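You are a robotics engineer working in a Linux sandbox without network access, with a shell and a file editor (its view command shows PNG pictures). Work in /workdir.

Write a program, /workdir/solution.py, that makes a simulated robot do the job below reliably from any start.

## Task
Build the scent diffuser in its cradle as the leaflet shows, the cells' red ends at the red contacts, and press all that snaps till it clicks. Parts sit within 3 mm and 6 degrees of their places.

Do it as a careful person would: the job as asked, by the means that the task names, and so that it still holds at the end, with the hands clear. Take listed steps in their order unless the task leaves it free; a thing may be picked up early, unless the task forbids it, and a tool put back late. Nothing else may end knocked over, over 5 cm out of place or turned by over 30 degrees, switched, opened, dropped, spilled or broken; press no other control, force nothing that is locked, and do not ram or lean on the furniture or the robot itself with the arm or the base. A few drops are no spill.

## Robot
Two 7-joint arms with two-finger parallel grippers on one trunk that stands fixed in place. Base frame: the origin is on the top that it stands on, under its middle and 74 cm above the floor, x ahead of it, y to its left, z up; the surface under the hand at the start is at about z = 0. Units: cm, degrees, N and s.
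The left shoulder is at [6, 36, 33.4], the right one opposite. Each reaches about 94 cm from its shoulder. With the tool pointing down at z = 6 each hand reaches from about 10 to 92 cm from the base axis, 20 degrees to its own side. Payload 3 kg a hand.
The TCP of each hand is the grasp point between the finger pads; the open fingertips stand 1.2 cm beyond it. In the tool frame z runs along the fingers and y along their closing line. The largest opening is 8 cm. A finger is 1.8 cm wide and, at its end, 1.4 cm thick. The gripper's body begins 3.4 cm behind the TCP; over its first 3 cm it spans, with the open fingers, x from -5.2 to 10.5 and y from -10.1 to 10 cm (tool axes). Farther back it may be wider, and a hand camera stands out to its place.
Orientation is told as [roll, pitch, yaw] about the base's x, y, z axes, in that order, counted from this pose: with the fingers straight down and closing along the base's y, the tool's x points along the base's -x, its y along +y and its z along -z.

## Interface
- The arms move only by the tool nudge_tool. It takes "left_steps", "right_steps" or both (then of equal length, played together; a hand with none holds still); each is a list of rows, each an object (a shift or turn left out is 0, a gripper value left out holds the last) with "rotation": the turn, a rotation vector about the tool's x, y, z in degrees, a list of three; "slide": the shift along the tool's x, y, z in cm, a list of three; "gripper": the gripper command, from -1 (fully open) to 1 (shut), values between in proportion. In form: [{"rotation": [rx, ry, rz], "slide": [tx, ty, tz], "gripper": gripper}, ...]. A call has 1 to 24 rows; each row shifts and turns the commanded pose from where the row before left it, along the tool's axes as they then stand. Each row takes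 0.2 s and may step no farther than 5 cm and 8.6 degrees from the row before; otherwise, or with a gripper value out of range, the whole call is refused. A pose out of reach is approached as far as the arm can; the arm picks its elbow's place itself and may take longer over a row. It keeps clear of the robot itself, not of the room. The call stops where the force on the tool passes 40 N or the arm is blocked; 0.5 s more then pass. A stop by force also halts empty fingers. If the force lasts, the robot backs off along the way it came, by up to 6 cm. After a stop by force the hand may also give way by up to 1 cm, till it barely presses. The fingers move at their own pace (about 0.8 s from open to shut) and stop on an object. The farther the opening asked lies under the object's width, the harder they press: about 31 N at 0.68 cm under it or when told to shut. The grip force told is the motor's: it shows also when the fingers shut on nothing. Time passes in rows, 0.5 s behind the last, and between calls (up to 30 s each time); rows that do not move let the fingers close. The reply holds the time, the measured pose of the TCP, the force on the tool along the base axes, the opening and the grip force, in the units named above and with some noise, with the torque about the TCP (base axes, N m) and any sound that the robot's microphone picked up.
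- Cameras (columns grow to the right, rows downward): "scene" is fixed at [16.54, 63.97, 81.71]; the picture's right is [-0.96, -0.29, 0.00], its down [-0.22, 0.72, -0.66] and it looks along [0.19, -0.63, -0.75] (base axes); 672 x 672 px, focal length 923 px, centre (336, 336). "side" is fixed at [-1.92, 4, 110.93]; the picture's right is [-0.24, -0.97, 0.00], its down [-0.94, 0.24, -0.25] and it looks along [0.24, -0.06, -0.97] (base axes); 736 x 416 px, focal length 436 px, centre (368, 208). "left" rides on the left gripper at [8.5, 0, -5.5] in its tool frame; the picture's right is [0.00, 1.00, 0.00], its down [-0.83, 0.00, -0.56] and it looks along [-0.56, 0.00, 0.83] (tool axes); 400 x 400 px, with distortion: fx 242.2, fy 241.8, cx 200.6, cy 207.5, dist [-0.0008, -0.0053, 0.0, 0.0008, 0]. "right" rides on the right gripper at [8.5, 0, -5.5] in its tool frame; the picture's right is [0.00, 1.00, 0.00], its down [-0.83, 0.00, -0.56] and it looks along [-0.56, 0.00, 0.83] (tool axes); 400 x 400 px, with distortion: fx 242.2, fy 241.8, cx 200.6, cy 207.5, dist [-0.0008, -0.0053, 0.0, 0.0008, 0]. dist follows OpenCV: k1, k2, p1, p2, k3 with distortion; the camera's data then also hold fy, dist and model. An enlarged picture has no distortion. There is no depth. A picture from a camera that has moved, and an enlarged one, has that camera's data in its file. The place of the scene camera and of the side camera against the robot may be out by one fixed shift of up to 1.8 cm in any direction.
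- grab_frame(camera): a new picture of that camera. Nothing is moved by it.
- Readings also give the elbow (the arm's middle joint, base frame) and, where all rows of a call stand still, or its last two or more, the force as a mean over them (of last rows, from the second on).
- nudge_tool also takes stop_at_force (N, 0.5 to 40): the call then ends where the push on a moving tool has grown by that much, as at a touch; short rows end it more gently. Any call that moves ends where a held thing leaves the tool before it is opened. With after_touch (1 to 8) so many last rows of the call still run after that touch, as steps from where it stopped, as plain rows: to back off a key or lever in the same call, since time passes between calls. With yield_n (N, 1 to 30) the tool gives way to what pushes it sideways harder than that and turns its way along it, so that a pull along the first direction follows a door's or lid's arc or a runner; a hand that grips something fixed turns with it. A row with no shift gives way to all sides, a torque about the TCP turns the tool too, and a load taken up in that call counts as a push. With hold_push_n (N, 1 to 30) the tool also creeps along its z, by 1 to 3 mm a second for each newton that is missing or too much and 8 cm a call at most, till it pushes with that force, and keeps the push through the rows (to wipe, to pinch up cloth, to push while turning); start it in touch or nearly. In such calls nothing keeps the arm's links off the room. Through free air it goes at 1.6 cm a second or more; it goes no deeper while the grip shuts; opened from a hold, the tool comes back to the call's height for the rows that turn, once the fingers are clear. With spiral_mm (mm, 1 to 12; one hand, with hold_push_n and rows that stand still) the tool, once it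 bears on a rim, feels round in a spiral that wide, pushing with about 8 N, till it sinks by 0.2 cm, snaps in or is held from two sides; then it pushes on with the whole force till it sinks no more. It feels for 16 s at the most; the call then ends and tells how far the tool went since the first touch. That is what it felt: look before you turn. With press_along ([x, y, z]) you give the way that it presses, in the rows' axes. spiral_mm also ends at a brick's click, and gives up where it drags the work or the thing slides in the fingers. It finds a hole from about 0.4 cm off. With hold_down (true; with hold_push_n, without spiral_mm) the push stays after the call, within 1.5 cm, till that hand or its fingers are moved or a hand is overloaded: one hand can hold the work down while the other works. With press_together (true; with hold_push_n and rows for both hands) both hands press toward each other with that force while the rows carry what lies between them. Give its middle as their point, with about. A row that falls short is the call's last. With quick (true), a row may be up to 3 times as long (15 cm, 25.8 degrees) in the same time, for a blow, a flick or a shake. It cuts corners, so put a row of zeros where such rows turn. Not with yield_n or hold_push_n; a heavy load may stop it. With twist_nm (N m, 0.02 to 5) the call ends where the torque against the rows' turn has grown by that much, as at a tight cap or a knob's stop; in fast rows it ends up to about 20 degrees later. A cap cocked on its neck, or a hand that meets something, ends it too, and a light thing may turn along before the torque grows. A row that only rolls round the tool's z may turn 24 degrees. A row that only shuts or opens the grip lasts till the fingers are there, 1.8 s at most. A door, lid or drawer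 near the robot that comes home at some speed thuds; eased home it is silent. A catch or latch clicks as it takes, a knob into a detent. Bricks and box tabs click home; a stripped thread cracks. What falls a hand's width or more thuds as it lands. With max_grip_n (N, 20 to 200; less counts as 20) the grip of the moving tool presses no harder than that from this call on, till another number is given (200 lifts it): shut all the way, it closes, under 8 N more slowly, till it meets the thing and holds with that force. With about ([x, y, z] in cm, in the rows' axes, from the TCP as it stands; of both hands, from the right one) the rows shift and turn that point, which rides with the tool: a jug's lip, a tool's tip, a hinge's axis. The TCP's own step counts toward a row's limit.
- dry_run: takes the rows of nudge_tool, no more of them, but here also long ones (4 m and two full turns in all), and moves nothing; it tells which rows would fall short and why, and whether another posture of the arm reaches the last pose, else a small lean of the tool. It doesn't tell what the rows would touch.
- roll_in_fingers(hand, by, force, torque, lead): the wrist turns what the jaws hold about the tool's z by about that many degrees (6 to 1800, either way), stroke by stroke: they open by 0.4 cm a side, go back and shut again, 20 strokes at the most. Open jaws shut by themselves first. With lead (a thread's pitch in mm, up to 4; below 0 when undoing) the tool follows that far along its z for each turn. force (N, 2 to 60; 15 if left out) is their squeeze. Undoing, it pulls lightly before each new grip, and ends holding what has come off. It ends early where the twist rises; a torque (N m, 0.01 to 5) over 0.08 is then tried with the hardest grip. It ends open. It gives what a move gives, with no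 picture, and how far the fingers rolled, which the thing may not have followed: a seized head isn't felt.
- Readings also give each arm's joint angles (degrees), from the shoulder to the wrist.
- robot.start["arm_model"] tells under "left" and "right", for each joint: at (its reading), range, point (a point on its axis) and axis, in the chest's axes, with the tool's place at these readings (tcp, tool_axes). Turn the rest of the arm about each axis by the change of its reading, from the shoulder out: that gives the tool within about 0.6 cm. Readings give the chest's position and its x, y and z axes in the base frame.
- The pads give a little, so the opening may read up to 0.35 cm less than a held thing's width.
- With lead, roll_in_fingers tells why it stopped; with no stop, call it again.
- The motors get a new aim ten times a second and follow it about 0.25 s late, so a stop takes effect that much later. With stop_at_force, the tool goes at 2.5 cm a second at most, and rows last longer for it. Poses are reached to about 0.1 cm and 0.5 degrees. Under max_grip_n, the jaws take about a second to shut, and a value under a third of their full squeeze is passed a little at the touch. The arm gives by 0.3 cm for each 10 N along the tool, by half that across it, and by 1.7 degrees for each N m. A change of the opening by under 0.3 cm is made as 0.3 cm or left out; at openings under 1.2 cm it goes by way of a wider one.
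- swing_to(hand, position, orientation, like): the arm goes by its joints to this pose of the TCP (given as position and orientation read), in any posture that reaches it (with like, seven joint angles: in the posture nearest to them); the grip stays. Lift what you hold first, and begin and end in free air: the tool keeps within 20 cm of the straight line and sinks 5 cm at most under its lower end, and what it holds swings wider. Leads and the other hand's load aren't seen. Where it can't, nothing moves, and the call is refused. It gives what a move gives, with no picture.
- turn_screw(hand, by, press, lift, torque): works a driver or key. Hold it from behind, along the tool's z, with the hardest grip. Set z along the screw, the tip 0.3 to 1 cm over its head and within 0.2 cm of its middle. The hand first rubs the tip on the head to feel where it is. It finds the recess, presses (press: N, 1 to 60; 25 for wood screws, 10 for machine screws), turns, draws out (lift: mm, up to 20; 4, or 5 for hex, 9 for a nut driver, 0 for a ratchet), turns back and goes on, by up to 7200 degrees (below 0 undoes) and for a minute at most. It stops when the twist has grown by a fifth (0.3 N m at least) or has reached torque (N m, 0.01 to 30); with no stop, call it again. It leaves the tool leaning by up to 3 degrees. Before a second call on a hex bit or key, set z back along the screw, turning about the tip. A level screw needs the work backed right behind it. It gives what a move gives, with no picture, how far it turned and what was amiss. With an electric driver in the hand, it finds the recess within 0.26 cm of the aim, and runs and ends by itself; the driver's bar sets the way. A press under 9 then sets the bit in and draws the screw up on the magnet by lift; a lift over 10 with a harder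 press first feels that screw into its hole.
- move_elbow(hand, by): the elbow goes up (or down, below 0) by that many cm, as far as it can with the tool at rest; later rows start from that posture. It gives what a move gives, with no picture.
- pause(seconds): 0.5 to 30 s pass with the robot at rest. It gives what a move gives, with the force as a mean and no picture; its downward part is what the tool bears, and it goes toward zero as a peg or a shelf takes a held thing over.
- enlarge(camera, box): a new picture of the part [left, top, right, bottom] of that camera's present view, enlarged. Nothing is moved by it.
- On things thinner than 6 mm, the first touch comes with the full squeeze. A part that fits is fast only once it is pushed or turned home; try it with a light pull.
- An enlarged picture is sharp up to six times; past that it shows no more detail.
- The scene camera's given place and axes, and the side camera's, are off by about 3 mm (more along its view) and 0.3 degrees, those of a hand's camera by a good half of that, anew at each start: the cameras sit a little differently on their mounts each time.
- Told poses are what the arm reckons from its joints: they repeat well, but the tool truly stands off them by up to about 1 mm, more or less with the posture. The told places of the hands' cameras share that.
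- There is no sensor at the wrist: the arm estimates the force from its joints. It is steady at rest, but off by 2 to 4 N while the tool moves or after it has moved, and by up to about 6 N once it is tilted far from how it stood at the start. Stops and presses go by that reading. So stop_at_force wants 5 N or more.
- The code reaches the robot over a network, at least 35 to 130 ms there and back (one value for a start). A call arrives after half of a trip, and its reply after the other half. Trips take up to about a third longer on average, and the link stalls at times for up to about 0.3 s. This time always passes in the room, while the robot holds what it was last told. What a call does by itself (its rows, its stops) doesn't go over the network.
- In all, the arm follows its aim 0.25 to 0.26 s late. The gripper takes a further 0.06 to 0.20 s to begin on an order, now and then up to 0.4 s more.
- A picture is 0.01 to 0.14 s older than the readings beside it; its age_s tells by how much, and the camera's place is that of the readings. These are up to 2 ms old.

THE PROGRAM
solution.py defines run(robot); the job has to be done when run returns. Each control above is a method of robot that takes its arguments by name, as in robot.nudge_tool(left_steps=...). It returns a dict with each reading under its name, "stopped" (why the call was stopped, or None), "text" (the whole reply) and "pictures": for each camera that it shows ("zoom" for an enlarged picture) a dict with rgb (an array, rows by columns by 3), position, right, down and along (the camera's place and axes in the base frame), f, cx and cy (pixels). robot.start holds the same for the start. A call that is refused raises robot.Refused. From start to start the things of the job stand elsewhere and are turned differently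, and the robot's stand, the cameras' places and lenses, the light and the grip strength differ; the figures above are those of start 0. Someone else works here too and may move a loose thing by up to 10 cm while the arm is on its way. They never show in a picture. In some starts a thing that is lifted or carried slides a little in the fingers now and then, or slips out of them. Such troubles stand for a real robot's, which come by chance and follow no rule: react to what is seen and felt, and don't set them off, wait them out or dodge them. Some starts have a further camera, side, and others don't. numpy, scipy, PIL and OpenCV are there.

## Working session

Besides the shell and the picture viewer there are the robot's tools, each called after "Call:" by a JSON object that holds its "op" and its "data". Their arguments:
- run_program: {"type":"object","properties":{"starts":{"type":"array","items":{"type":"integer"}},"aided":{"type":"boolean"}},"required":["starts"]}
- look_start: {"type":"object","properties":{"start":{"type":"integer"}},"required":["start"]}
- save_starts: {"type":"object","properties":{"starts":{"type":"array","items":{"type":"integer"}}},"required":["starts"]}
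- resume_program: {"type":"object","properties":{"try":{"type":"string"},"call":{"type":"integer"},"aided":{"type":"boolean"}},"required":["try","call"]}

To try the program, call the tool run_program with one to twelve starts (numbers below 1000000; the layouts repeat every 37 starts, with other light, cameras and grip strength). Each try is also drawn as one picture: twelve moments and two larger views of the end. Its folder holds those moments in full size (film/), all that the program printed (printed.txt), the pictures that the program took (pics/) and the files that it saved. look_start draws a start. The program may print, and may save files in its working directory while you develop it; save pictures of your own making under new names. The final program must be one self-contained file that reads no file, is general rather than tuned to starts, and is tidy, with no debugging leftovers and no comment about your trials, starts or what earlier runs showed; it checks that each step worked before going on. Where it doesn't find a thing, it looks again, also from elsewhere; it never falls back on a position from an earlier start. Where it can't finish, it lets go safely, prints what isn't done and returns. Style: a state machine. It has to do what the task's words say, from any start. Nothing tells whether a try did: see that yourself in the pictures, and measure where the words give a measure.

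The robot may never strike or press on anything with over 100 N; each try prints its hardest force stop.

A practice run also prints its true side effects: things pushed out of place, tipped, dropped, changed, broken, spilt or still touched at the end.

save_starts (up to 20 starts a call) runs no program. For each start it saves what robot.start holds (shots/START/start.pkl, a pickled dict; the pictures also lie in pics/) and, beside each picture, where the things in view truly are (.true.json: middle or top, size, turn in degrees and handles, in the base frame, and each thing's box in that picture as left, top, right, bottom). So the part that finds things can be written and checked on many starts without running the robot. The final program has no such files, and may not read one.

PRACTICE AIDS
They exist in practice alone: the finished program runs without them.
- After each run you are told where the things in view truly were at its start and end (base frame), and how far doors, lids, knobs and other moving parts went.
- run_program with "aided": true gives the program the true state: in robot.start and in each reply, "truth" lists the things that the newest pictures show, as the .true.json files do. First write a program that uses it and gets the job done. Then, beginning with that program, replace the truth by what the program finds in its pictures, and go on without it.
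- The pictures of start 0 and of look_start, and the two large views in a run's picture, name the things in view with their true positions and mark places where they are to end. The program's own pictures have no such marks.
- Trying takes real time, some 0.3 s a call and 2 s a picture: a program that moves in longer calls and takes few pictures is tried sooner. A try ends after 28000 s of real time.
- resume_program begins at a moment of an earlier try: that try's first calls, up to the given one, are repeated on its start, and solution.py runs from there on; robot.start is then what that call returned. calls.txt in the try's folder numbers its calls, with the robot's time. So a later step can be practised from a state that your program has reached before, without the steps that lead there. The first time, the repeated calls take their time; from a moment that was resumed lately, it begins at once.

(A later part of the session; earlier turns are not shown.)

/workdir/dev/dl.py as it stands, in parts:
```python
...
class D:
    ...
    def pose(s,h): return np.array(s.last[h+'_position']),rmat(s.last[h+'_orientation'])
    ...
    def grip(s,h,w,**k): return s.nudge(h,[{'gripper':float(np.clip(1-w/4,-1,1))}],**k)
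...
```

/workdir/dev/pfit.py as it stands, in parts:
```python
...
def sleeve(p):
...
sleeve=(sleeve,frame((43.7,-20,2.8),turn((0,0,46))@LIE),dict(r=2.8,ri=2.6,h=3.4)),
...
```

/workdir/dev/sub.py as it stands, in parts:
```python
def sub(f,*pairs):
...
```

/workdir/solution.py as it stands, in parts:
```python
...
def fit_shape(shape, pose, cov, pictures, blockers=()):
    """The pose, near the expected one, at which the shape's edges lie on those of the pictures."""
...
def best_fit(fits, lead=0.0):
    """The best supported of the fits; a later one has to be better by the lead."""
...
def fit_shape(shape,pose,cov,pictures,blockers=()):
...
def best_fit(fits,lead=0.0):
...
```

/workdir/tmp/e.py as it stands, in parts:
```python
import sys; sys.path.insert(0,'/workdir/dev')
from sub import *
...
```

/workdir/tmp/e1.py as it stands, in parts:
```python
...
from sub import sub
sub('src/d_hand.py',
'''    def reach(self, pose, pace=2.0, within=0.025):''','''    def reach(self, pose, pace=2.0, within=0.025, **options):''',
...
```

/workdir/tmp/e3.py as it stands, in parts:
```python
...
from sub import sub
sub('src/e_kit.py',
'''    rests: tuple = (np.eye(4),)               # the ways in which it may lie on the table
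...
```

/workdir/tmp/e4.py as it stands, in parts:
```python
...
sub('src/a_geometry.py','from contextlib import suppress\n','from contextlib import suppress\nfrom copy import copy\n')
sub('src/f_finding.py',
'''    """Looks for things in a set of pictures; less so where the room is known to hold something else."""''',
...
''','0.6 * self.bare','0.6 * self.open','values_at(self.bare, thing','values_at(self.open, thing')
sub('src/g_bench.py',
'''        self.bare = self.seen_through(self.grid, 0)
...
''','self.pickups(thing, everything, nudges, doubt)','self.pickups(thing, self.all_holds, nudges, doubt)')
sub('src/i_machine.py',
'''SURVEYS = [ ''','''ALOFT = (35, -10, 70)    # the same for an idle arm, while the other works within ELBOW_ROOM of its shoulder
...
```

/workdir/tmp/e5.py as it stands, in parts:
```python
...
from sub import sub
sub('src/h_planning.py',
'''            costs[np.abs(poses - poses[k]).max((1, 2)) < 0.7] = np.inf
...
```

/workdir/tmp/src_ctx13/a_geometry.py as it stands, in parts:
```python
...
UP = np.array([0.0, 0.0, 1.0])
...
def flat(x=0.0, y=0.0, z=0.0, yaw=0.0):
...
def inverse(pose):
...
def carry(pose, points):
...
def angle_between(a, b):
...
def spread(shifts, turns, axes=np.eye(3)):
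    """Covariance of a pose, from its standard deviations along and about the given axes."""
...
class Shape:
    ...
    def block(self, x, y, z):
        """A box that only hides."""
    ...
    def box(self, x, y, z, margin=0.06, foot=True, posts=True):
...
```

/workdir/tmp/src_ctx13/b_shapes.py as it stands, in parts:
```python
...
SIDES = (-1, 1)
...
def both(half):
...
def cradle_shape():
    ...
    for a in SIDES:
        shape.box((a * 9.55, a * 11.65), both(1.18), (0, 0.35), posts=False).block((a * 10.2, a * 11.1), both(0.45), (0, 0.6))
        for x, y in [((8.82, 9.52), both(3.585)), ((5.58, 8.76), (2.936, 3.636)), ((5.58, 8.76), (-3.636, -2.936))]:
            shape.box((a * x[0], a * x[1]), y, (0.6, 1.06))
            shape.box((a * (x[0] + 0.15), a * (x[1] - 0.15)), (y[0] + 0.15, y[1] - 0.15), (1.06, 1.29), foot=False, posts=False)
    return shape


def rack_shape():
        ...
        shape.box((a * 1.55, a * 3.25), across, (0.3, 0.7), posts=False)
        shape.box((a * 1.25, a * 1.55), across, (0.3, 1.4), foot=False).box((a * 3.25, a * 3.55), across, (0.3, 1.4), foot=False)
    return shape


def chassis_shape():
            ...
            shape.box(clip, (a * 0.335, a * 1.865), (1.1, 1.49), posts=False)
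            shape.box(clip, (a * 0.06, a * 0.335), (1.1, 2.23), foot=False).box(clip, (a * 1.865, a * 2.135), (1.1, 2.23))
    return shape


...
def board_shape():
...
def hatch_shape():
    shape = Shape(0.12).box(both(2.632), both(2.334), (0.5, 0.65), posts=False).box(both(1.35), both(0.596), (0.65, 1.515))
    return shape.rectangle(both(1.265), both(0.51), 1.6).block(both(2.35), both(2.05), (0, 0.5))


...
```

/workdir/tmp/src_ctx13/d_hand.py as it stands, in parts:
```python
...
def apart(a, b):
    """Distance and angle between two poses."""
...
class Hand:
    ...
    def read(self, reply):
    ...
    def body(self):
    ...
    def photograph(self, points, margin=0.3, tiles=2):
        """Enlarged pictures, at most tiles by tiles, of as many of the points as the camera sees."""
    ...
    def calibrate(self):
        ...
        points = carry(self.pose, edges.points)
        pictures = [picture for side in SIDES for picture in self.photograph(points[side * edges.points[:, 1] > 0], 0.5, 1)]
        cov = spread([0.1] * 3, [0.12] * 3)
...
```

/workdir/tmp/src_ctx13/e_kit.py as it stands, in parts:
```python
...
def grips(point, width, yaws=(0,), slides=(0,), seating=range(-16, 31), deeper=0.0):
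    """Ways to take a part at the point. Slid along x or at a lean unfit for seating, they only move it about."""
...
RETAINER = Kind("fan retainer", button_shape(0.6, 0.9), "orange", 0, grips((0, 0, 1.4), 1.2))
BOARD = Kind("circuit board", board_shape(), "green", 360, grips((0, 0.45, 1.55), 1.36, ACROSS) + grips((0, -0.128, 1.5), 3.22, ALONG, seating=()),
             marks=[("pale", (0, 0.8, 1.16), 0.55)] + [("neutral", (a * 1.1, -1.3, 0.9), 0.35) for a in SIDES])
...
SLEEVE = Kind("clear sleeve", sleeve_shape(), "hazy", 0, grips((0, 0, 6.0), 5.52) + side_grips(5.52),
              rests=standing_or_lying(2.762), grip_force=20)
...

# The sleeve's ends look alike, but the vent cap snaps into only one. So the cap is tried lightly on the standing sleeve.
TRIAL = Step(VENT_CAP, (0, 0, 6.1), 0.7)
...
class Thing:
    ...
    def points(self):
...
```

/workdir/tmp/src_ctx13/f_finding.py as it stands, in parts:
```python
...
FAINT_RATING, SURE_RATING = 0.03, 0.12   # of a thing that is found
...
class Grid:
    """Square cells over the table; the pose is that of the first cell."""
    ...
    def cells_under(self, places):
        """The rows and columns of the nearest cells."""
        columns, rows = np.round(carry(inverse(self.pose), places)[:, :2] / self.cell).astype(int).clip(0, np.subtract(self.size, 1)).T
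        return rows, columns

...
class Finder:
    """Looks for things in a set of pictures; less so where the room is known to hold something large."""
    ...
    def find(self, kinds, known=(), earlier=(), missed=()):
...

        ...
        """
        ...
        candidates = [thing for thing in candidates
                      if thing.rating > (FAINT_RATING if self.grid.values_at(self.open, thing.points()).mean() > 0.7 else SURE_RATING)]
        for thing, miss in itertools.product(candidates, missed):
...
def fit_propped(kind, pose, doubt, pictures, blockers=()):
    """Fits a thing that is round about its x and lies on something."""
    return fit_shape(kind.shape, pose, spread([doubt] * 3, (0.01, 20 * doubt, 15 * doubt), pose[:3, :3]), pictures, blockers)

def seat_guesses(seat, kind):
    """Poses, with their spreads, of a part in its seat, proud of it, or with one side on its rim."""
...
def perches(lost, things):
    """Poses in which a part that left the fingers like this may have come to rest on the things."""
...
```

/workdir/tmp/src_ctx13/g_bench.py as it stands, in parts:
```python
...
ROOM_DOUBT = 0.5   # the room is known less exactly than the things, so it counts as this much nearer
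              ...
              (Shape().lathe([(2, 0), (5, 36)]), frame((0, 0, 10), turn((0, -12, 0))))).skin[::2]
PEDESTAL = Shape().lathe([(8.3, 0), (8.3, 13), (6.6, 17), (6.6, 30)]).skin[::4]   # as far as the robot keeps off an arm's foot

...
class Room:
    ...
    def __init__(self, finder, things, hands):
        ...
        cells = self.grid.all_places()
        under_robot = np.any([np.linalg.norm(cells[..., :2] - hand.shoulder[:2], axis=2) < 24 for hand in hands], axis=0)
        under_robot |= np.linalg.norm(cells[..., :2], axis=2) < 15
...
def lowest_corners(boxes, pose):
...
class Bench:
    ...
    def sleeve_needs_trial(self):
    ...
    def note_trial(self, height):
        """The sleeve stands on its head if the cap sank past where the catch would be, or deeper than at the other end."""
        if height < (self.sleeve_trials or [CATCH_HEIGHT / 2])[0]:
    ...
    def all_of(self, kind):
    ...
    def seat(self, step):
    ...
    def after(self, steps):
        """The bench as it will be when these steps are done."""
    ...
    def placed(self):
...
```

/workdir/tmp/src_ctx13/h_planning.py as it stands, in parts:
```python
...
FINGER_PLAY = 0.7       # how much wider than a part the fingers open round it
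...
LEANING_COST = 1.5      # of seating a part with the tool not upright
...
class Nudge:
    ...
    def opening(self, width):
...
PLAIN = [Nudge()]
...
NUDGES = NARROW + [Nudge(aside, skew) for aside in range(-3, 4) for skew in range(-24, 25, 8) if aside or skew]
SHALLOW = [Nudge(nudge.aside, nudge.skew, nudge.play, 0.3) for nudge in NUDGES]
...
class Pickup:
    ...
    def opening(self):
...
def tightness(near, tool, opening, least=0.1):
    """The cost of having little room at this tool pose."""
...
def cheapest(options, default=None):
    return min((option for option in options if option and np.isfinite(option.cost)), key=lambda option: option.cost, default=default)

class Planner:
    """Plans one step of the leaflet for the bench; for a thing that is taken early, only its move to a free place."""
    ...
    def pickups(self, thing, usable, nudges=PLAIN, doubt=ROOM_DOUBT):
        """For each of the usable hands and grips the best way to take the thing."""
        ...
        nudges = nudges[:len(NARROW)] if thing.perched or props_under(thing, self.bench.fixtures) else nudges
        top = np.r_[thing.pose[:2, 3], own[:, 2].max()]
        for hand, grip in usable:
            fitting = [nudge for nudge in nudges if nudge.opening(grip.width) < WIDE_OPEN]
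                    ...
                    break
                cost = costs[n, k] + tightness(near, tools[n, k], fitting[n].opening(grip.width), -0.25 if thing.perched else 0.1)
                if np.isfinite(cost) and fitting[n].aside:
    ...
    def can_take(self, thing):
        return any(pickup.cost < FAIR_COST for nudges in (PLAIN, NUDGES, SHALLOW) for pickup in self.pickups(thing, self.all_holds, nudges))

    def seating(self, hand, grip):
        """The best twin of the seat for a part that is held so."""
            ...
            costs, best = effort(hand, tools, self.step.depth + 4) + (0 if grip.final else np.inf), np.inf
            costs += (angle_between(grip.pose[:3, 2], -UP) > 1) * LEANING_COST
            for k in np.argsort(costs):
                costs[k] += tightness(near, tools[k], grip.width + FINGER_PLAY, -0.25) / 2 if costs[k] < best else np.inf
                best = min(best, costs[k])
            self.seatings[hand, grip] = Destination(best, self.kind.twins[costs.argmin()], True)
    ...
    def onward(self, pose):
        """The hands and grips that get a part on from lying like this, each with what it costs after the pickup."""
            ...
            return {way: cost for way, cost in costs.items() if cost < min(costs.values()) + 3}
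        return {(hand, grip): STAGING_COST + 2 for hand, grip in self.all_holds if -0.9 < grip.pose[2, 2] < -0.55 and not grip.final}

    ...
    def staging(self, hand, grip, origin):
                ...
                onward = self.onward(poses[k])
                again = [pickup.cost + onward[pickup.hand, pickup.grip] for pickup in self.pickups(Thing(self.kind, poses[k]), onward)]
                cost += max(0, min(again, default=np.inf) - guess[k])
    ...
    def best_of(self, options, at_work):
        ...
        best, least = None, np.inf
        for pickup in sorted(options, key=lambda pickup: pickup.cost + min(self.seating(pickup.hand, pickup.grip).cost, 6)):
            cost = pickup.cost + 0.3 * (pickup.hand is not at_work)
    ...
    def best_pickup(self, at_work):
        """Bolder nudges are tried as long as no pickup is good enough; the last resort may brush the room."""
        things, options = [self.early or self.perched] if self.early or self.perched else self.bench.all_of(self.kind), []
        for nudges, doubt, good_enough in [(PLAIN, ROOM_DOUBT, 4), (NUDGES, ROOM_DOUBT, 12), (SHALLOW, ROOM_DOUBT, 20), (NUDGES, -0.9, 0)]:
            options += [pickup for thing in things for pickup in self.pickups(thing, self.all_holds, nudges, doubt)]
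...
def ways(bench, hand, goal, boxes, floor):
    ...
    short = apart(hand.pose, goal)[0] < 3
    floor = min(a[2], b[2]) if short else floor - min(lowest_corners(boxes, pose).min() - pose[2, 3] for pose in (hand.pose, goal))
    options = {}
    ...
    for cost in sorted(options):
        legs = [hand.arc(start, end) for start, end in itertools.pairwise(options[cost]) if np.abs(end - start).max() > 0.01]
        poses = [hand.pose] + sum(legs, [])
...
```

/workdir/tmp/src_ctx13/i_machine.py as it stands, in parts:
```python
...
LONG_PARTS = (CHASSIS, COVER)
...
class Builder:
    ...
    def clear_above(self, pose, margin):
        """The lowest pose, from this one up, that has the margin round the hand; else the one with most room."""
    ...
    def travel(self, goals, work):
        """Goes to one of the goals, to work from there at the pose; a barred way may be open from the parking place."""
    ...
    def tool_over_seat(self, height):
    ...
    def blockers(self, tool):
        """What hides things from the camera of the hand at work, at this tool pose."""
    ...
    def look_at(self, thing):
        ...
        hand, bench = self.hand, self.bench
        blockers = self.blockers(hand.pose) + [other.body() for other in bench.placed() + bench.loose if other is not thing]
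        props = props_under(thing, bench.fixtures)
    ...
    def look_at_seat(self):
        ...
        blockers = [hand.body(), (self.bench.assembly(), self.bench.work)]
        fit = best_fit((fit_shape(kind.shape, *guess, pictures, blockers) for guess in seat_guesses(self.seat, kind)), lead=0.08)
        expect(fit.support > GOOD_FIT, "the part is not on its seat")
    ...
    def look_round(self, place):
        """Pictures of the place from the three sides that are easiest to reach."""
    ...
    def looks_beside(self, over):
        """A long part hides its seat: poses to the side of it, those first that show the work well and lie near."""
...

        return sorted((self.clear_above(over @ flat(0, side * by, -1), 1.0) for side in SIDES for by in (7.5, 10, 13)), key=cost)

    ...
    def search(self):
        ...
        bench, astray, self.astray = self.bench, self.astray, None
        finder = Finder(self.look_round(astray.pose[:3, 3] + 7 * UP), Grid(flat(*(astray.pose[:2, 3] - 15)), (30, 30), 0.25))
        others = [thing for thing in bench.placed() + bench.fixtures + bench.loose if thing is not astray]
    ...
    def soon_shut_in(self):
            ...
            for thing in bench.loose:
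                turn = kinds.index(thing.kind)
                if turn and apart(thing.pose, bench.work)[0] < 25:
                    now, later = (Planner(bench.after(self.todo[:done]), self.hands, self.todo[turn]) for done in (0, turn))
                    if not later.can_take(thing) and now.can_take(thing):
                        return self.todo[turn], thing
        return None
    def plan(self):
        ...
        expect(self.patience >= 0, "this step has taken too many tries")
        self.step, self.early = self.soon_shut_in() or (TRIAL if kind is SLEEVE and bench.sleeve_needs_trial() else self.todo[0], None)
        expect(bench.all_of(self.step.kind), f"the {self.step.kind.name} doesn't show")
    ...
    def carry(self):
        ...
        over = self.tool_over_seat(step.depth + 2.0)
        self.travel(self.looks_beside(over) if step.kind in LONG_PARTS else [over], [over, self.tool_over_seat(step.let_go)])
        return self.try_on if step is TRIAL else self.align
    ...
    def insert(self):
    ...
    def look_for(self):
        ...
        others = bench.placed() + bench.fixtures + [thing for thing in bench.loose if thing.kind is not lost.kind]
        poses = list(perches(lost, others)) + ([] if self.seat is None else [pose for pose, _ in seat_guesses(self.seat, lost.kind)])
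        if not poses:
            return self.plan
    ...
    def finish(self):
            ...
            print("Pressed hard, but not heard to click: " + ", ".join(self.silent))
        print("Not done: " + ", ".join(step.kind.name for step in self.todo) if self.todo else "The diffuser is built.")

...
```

```bash
cd /workdir && cat > tmp/tidy.py <<'EOF'
import sys; sys.path.insert(0,'/workdir/dev')
from sub import sub
def br(f, head, tail, indent, bs=False):
    "break the line between head and tail"
    sep = ' ' if not tail.startswith('.') else ''
    sub('src/'+f, head+sep+tail, head+(' \\' if bs else '')+'\n'+' '*indent+tail)
sub('src/b_shapes.py','both(1.18), (0, 0.35), posts=False).block((a * 10.2','both(1.18), (0, 0.35), posts=False)\n        shape.block((a * 10.2')
br('b_shapes.py','(y[0] + 0.15, y[1] - 0.15), (1.06, 1.29),','foot=False, posts=False)',22)
sub('src/b_shapes.py','across, (0.3, 1.4), foot=False).box((a * 3.25','across, (0.3, 1.4), foot=False)\n        shape.box((a * 3.25')
sub('src/b_shapes.py','(1.1, 2.23), foot=False).box(clip, (a * 1.865','(1.1, 2.23), foot=False)\n            shape.box(clip, (a * 1.865')
sub('src/b_shapes.py','(0.5, 0.65), posts=False).box(both(1.35)','(0.5, 0.65), posts=False)\n    shape.box(both(1.35)')
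br('d_hand.py','pictures = [picture for side in SIDES','for picture in self.photograph(points[side',20)
br('e_kit.py','board_shape(), "green", 360,','grips((0, 0.45, 1.55)',13)
sub('src/e_kit.py',"snaps into only one. So the cap is tried lightly on the standing sleeve.","snaps into only one: the cap is tried lightly on the standing sleeve.")
sub('src/f_finding.py','        columns, rows = np.round(carry(inverse(self.pose), places)[:, :2] / self.cell).astype(int).clip(0, np.subtract(self.size, 1)).T',
 '        cells = np.round(carry(inverse(self.pose), places)[:, :2] / self.cell).astype(int)\n        columns, rows = cells.clip(0, np.subtract(self.size, 1)).T')
br('f_finding.py','thing.points()).mean() > 0.7','else SURE_RATING)]',41)
sub('src/f_finding.py','    return fit_shape(kind.shape, pose, spread([doubt] * 3, (0.01, 20 * doubt, 15 * doubt), pose[:3, :3]), pictures, blockers)',
 '    cov = spread([doubt] * 3, (0.01, 20 * doubt, 15 * doubt), pose[:3, :3])\n    return fit_shape(kind.shape, pose, cov, pictures, blockers)')
sub('src/g_bench.py',"   # as far as the robot keeps off an arm's foot","   # the room round an arm's foot")
br('g_bench.py','under_robot = np.any([np.linalg.norm(cells[..., :2] - hand.shoulder[:2], axis=2) < 24','for hand in hands], axis=0)',30)
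sub('src/g_bench.py',"The sleeve stands on its head if the cap sank past where the catch would be, or deeper than at the other end.","The sleeve stands on its head if the cap sank past the catch's place, or deeper than at the other end.")
H='h_planning.py'
sub('src/'+H,'    return min((option for option in options if option and np.isfinite(option.cost)), key=lambda option: option.cost, default=default)',
 '    possible = (option for option in options if option and np.isfinite(option.cost))\n    return min(possible, key=lambda option: option.cost, default=default)')
sub('src/'+H,'                cost = costs[n, k] + tightness(near, tools[n, k], fitting[n].opening(grip.width), -0.25 if thing.perched else 0.1)',
 '                cost = costs[n, k] + tightness(near, tools[n, k], fitting[n].opening(grip.width), least_room)',
 '        top = np.r_[thing.pose[:2, 3], own[:, 2].max()]\n','        top, least_room = np.r_[thing.pose[:2, 3], own[:, 2].max()], -0.25 if thing.perched else 0.1\n')
br(H,'for nudges in (PLAIN, NUDGES, SHALLOW)','for pickup in self.pickups(thing, self.all_holds, nudges))',19)
sub('src/'+H,'                costs[k] += tightness(near, tools[k], grip.width + FINGER_PLAY, -0.25) / 2 if costs[k] < best else np.inf\n',
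 '                opening = grip.width + FINGER_PLAY\n                costs[k] += tightness(near, tools[k], opening, -0.25) / 2 if costs[k] < best else np.inf\n')
sub('src/'+H,'            costs += (angle_between(grip.pose[:3, 2], -UP) > 1) * LEANING_COST\n            for k in np.argsort(costs):\n                opening = grip.width + FINGER_PLAY\n',
 '            costs += (angle_between(grip.pose[:3, 2], -UP) > 1) * LEANING_COST\n            opening = grip.width + FINGER_PLAY\n            for k in np.argsort(costs):\n')
br(H,'STAGING_COST + 2 for hand, grip in self.all_holds','if -0.9 < grip.pose[2, 2]',16)
br(H,'again = [pickup.cost + onward[pickup.hand, pickup.grip]','for pickup in self.pickups(Thing',25)
sub('src/'+H,'        for pickup in sorted(options, key=lambda pickup: pickup.cost + min(self.seating(pickup.hand, pickup.grip).cost, 6)):',
 '        for pickup in sorted(options, key=lambda way: way.cost + min(self.seating(way.hand, way.grip).cost, 6)):')
sub('src/'+H,'        things, options = [self.early or self.perched] if self.early or self.perched else self.bench.all_of(self.kind), []\n',
 '        first, options = self.early or self.perched, []\n        things = [first] if first else self.bench.all_of(self.kind)\n')
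br(H,'[(PLAIN, ROOM_DOUBT, 4), (NUDGES, ROOM_DOUBT, 12),','(SHALLOW, ROOM_DOUBT, 20)',43)
sub('src/'+H,'    floor = min(a[2], b[2]) if short else floor - min(lowest_corners(boxes, pose).min() - pose[2, 3] for pose in (hand.pose, goal))',
 '    hanging = max(pose[2, 3] - lowest_corners(boxes, pose).min() for pose in (hand.pose, goal))\n    floor = min(a[2], b[2]) if short else floor + hanging')
br(H,'for start, end in itertools.pairwise(options[cost])','if np.abs(end - start).max() > 0.01]',16)
M='i_machine.py'
br(M,'blockers = self.blockers(hand.pose) + [other.body() for other in bench.placed() + bench.loose','if other is not thing]',47)
sub('src/'+M,'        fit = best_fit((fit_shape(kind.shape, *guess, pictures, blockers) for guess in seat_guesses(self.seat, kind)), lead=0.08)',
 '        guesses = seat_guesses(self.seat, kind)\n        fit = best_fit((fit_shape(kind.shape, *guess, pictures, blockers) for guess in guesses), lead=0.08)')
sub('src/'+M,'        return sorted((self.clear_above(over @ flat(0, side * by, -1), 1.0) for side in SIDES for by in (7.5, 10, 13)), key=cost)',
 '        beside = [over @ flat(0, side * by, -1) for side in SIDES for by in (7.5, 10, 13)]\n        return sorted((self.clear_above(pose, 1.0) for pose in beside), key=cost)')
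sub('src/'+M,'        finder = Finder(self.look_round(astray.pose[:3, 3] + 7 * UP), Grid(flat(*(astray.pose[:2, 3] - 15)), (30, 30), 0.25))',
 '        place = astray.pose[:3, 3]\n        finder = Finder(self.look_round(place + 7 * UP), Grid(flat(*(place[:2] - 15)), (30, 30), 0.25))')
sub('src/'+M,'''                turn = kinds.index(thing.kind)
                if turn and apart(thing.pose, bench.work)[0] < 25:
                    now, later = (Planner(bench.after(self.todo[:done]), self.hands, self.todo[turn]) for done in (0, turn))
                    if not later.can_take(thing) and now.can_take(thing):
                        return self.todo[turn], thing''','''                before = kinds.index(thing.kind)
                if before and apart(thing.pose, bench.work)[0] < 25:
                    step = self.todo[before]
                    now, later = (Planner(bench.after(self.todo[:done]), self.hands, step) for done in (0, before))
                    if not later.can_take(thing) and now.can_take(thing):
                        return step, thing''')
sub('src/'+M,'        self.step, self.early = self.soon_shut_in() or (TRIAL if kind is SLEEVE and bench.sleeve_needs_trial() else self.todo[0], None)',
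 '        due = TRIAL if kind is SLEEVE and bench.sleeve_needs_trial() else self.todo[0]\n        self.step, self.early = self.soon_shut_in() or (due, None)')
sub('src/'+M,'        self.travel(self.looks_beside(over) if step.kind in LONG_PARTS else [over], [over, self.tool_over_seat(step.let_go)])',
 '        goals = self.looks_beside(over) if step.kind in LONG_PARTS else [over]\n        self.travel(goals, [over, self.tool_over_seat(step.let_go)])')
sub('src/'+M,'        poses = list(perches(lost, others)) + ([] if self.seat is None else [pose for pose, _ in seat_guesses(self.seat, lost.kind)])',
 '        poses = list(perches(lost, others))\n        poses += [] if self.seat is None else [pose for pose, _ in seat_guesses(self.seat, lost.kind)]')
sub('src/'+M,'        print("Not done: " + ", ".join(step.kind.name for step in self.todo) if self.todo else "The diffuser is built.")',
 '        left = ", ".join(step.kind.name for step in self.todo)\n        print(f"Not done: {left}" if left else "The diffuser is built.")')
s=open('/workdir/src/a_geometry.py').read()
doc='''"""Builds the scent diffuser in its cradle, in the order of the leaflet.

The hand cameras survey the table, and each thing is found by its colour and by fitting its edges to the pictures.
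A state machine (Builder) then takes each part through plan, approach, grasp, carry, align, insert, press and check.
A part that no grip can take straight to its seat is stood on the table and taken anew. A snap counts as home at its
click; any other part is looked at in its seat. A part that was moved, has slid or has dropped is looked for again.
"""

'''
open('/workdir/src/a_geometry.py','w').write(doc+s)
EOF
python tmp/tidy.py && ./build.sh final && awk 'length>120 {print FILENAME": "FNR": "length}' src/*.py; diff -r tmp/src_ctx13 src | grep '^[<>]' | cut -c1-150 | head -150
python - <<'EOF'
import sys, importlib.util, numpy as np, glob
old=''.join(open(f).read() for f in sorted(glob.glob('/workdir/tmp/src_ctx13/*.py')))
open('/workdir/tmp/old_sol.py','w').write(old)
sys.path[:0]=['/workdir','/workdir/tmp']
import solution as n, old_sol as o
for k in dir(n):
    a=getattr(n,k)
    if isinstance(a,n.Kind):
        b=getattr(o,k); assert np.array_equal(a.shape.skin,b.shape.skin),k
print('shapes same')
EOF
```

```text
2264 solution.py
> """Builds the scent diffuser in its cradle, in the order of the leaflet.
> 
> The hand cameras survey the table, and each thing is found by its colour and by fitting its edges to the pictures.
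> A state machine (Builder) then takes each part through plan, approach, grasp, carry, align, insert, press and check.
> A part that no grip can take straight to its seat is stood on the table and taken anew. A snap counts as home at its
> click; any other part is looked at in its seat. A part that was moved, has slid or has dropped is looked for again.
> """
> 
<         shape.box((a * 9.55, a * 11.65), both(1.18), (0, 0.35), posts=False).block((a * 10.2, a * 11.1), both(0.45), (0, 0.6))
>         shape.box((a * 9.55, a * 11.65), both(1.18), (0, 0.35), posts=False)
>         shape.block((a * 10.2, a * 11.1), both(0.45), (0, 0.6))
<             shape.box((a * (x[0] + 0.15), a * (x[1] - 0.15)), (y[0] + 0.15, y[1] - 0.15), (1.06, 1.29), foot=False, posts=False)
>             shape.box((a * (x[0] + 0.15), a * (x[1] - 0.15)), (y[0] + 0.15, y[1] - 0.15), (1.06, 1.29),
>                       foot=False, posts=False)
<         shape.box((a * 1.25, a * 1.55), across, (0.3, 1.4), foot=False).box((a * 3.25, a * 3.55), across, (0.3, 1.4), foot=False)
>         shape.box((a * 1.25, a * 1.55), across, (0.3, 1.4), foot=False)
>         shape.box((a * 3.25, a * 3.55), across, (0.3, 1.4), foot=False)
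<             shape.box(clip, (a * 0.06, a * 0.335), (1.1, 2.23), foot=False).box(clip, (a * 1.865, a * 2.135), (1.1, 2.23))
>             shape.box(clip, (a * 0.06, a * 0.335), (1.1, 2.23), foot=False)
>             shape.box(clip, (a * 1.865, a * 2.135), (1.1, 2.23))
<     shape = Shape(0.12).box(both(2.632), both(2.334), (0.5, 0.65), posts=False).box(both(1.35), both(0.596), (0.65, 1.515))
>     shape = Shape(0.12).box(both(2.632), both(2.334), (0.5, 0.65), posts=False)
>     shape.box(both(1.35), both(0.596), (0.65, 1.515))
<         pictures = [picture for side in SIDES for picture in self.photograph(points[side * edges.points[:, 1] > 0], 0.5, 1)]
>         pictures = [picture for side in SIDES
>                     for picture in self.photograph(points[side * edges.points[:, 1] > 0], 0.5, 1)]
< BOARD = Kind("circuit board", board_shape(), "green", 360, grips((0, 0.45, 1.55), 1.36, ACROSS) + grips((0, -0.128, 1.5), 3.22, ALONG, seating=()),
> BOARD = Kind("circuit board", board_shape(), "green", 360,
>              grips((0, 0.45, 1.55), 1.36, ACROSS) + grips((0, -0.128, 1.5), 3.22, ALONG, seating=()),
< # The sleeve's ends look alike, but the vent cap snaps into only one. So the cap is tried lightly on the standing sleeve.
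> # The sleeve's ends look alike, but the vent cap snaps into only one: the cap is tried lightly on the standing sleeve.
<         columns, rows = np.round(carry(inverse(self.pose), places)[:, :2] / self.cell).astype(int).clip(0, np.subtract(self.size, 1)).T
>         cells = np.round(carry(inverse(self.pose), places)[:, :2] / self.cell).astype(int)
>         columns, rows = cells.clip(0, np.subtract(self.size, 1)).T
<                       if thing.rating > (FAINT_RATING if self.grid.values_at(self.open, thing.points()).mean() > 0.7 else SURE_RATING)]
>                       if thing.rating > (FAINT_RATING if self.grid.values_at(self.open, thing.points()).mean() > 0.7
>                                          else SURE_RATING)]
<     return fit_shape(kind.shape, pose, spread([doubt] * 3, (0.01, 20 * doubt, 15 * doubt), pose[:3, :3]), pictures, blockers)
>     cov = spread([doubt] * 3, (0.01, 20 * doubt, 15 * doubt), pose[:3, :3])
>     return fit_shape(kind.shape, pose, cov, pictures, blockers)
< PEDESTAL = Shape().lathe([(8.3, 0), (8.3, 13), (6.6, 17), (6.6, 30)]).skin[::4]   # as far as the robot keeps off an arm's foot
> PEDESTAL = Shape().lathe([(8.3, 0), (8.3, 13), (6.6, 17), (6.6, 30)]).skin[::4]   # the room round an arm's foot
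<         under_robot = np.any([np.linalg.norm(cells[..., :2] - hand.shoulder[:2], axis=2) < 24 for hand in hands], axis=0)
>         under_robot = np.any([np.linalg.norm(cells[..., :2] - hand.shoulder[:2], axis=2) < 24
>                               for hand in hands], axis=0)
<         """The sleeve stands on its head if the cap sank past where the catch would be, or deeper than at the other end."""
>         """The sleeve stands on its head if the cap sank past the catch's place, or deeper than at the other end."""
<     return min((option for option in options if option and np.isfinite(option.cost)), key=lambda option: option.cost, default=default)
>     possible = (option for option in options if option and np.isfinite(option.cost))
>     return min(possible, key=lambda option: option.cost, default=default)
<         top = np.r_[thing.pose[:2, 3], own[:, 2].max()]
>         top, least_room = np.r_[thing.pose[:2, 3], own[:, 2].max()], -0.25 if thing.perched else 0.1
<                 cost = costs[n, k] + tightness(near, tools[n, k], fitting[n].opening(grip.width), -0.25 if thing.perched else 0.1)
>                 cost = costs[n, k] + tightness(near, tools[n, k], fitting[n].opening(grip.width), least_room)
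<         return any(pickup.cost < FAIR_COST for nudges in (PLAIN, NUDGES, SHALLOW) for pickup in self.pickups(thing, self.all_holds, nudges))
>         return any(pickup.cost < FAIR_COST for nudges in (PLAIN, NUDGES, SHALLOW)
>                    for pickup in self.pickups(thing, self.all_holds, nudges))
>             opening = grip.width + FINGER_PLAY
<                 costs[k] += tightness(near, tools[k], grip.width + FINGER_PLAY, -0.25) / 2 if costs[k] < best else np.inf
>                 costs[k] += tightness(near, tools[k], opening, -0.25) / 2 if costs[k] < best else np.inf
<         return {(hand, grip): STAGING_COST + 2 for hand, grip in self.all_holds if -0.9 < grip.pose[2, 2] < -0.55 and not grip.final}
>         return {(hand, grip): STAGING_COST + 2 for hand, grip in self.all_holds
>                 if -0.9 < grip.pose[2, 2] < -0.55 and not grip.final}
<                 again = [pickup.cost + onward[pickup.hand, pickup.grip] for pickup in self.pickups(Thing(self.kind, poses[k]), onward)]
>                 again = [pickup.cost + onward[pickup.hand, pickup.grip]
>                          for pickup in self.pickups(Thing(self.kind, poses[k]), onward)]
<         for pickup in sorted(options, key=lambda pickup: pickup.cost + min(self.seating(pickup.hand, pickup.grip).cost, 6)):
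>         for pickup in sorted(options, key=lambda way: way.cost + min(self.seating(way.hand, way.grip).cost, 6)):
<         things, options = [self.early or self.perched] if self.early or self.perched else self.bench.all_of(self.kind), []
<         for nudges, doubt, good_enough in [(PLAIN, ROOM_DOUBT, 4), (NUDGES, ROOM_DOUBT, 12), (SHALLOW, ROOM_DOUBT, 20), (NUDGES, -0.9, 0)]:
>         first, options = self.early or self.perched, []
>         things = [first] if first else self.bench.all_of(self.kind)
>         for nudges, doubt, good_enough in [(PLAIN, ROOM_DOUBT, 4), (NUDGES, ROOM_DOUBT, 12),
>                                            (SHALLOW, ROOM_DOUBT, 20), (NUDGES, -0.9, 0)]:
<     floor = min(a[2], b[2]) if short else floor - min(lowest_corners(boxes, pose).min() - pose[2, 3] for pose in (hand.pose, goal))
>     hanging = max(pose[2, 3] - lowest_corners(boxes, pose).min() for pose in (hand.pose, goal))
>     floor = min(a[2], b[2]) if short else floor + hanging
<         legs = [hand.arc(start, end) for start, end in itertools.pairwise(options[cost]) if np.abs(end - start).max() > 0.01]
>         legs = [hand.arc(start, end) for start, end in itertools.pairwise(options[cost])
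>                 if np.abs(end - start).max() > 0.01]
<         blockers = self.blockers(hand.pose) + [other.body() for other in bench.placed() + bench.loose if other is not thing]
>         blockers = self.blockers(hand.pose) + [other.body() for other in bench.placed() + bench.loose
>                                                if other is not thing]
<         fit = best_fit((fit_shape(kind.shape, *guess, pictures, blockers) for guess in seat_guesses(self.seat, kind)), lead=0.08)
>         guesses = seat_guesses(self.seat, kind)
>         fit = best_fit((fit_shape(kind.shape, *guess, pictures, blockers) for guess in guesses), lead=0.08)
<         return sorted((self.clear_above(over @ flat(0, side * by, -1), 1.0) for side in SIDES for by in (7.5, 10, 13)), key=cost)
>         beside = [over @ flat(0, side * by, -1) for side in SIDES for by in (7.5, 10, 13)]
>         return sorted((self.clear_above(pose, 1.0) for pose in beside), key=cost)
<         finder = Finder(self.look_round(astray.pose[:3, 3] + 7 * UP), Grid(flat(*(astray.pose[:2, 3] - 15)), (30, 30), 0.25))
>         place = astray.pose[:3, 3]
>         finder = Finder(self.look_round(place + 7 * UP), Grid(flat(*(place[:2] - 15)), (30, 30), 0.25))
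<                 turn = kinds.index(thing.kind)
<                 if turn and apart(thing.pose, bench.work)[0] < 25:
<                     now, later = (Planner(bench.after(self.todo[:done]), self.hands, self.todo[turn]) for done in (0, turn))
>                 before = kinds.index(thing.kind)
>                 if before and apart(thing.pose, bench.work)[0] < 25:
>                     step = self.todo[before]
>                     now, later = (Planner(bench.after(self.todo[:done]), self.hands, step) for done in (0, before))
<                         return self.todo[turn], thing
>                         return step, thing
<         self.step, self.early = self.soon_shut_in() or (TRIAL if kind is SLEEVE and bench.sleeve_needs_trial() else self.todo[0], None)
>         due = TRIAL if kind is SLEEVE and bench.sleeve_needs_trial() else self.todo[0]
>         self.step, self.early = self.soon_shut_in() or (due, None)
<         self.travel(self.looks_beside(over) if step.kind in LONG_PARTS else [over], [over, self.tool_over_seat(step.let_go)])
>         goals = self.looks_beside(over) if step.kind in LONG_PARTS else [over]
>         self.travel(goals, [over, self.tool_over_seat(step.let_go)])
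<         poses = list(perches(lost, others)) + ([] if self.seat is None else [pose for pose, _ in seat_guesses(self.seat, lost.kind)])
>         poses = list(perches(lost, others))
>         poses += [] if self.seat is None else [pose for pose, _ in seat_guesses(self.seat, lost.kind)]
<         print("Not done: " + ", ".join(step.kind.name for step in self.todo) if self.todo else "The diffuser is built.")
>         left = ", ".join(step.kind.name for step in self.todo)
>         print(f"Not done: {left}" if left else "The diffuser is built.")
shapes same
```

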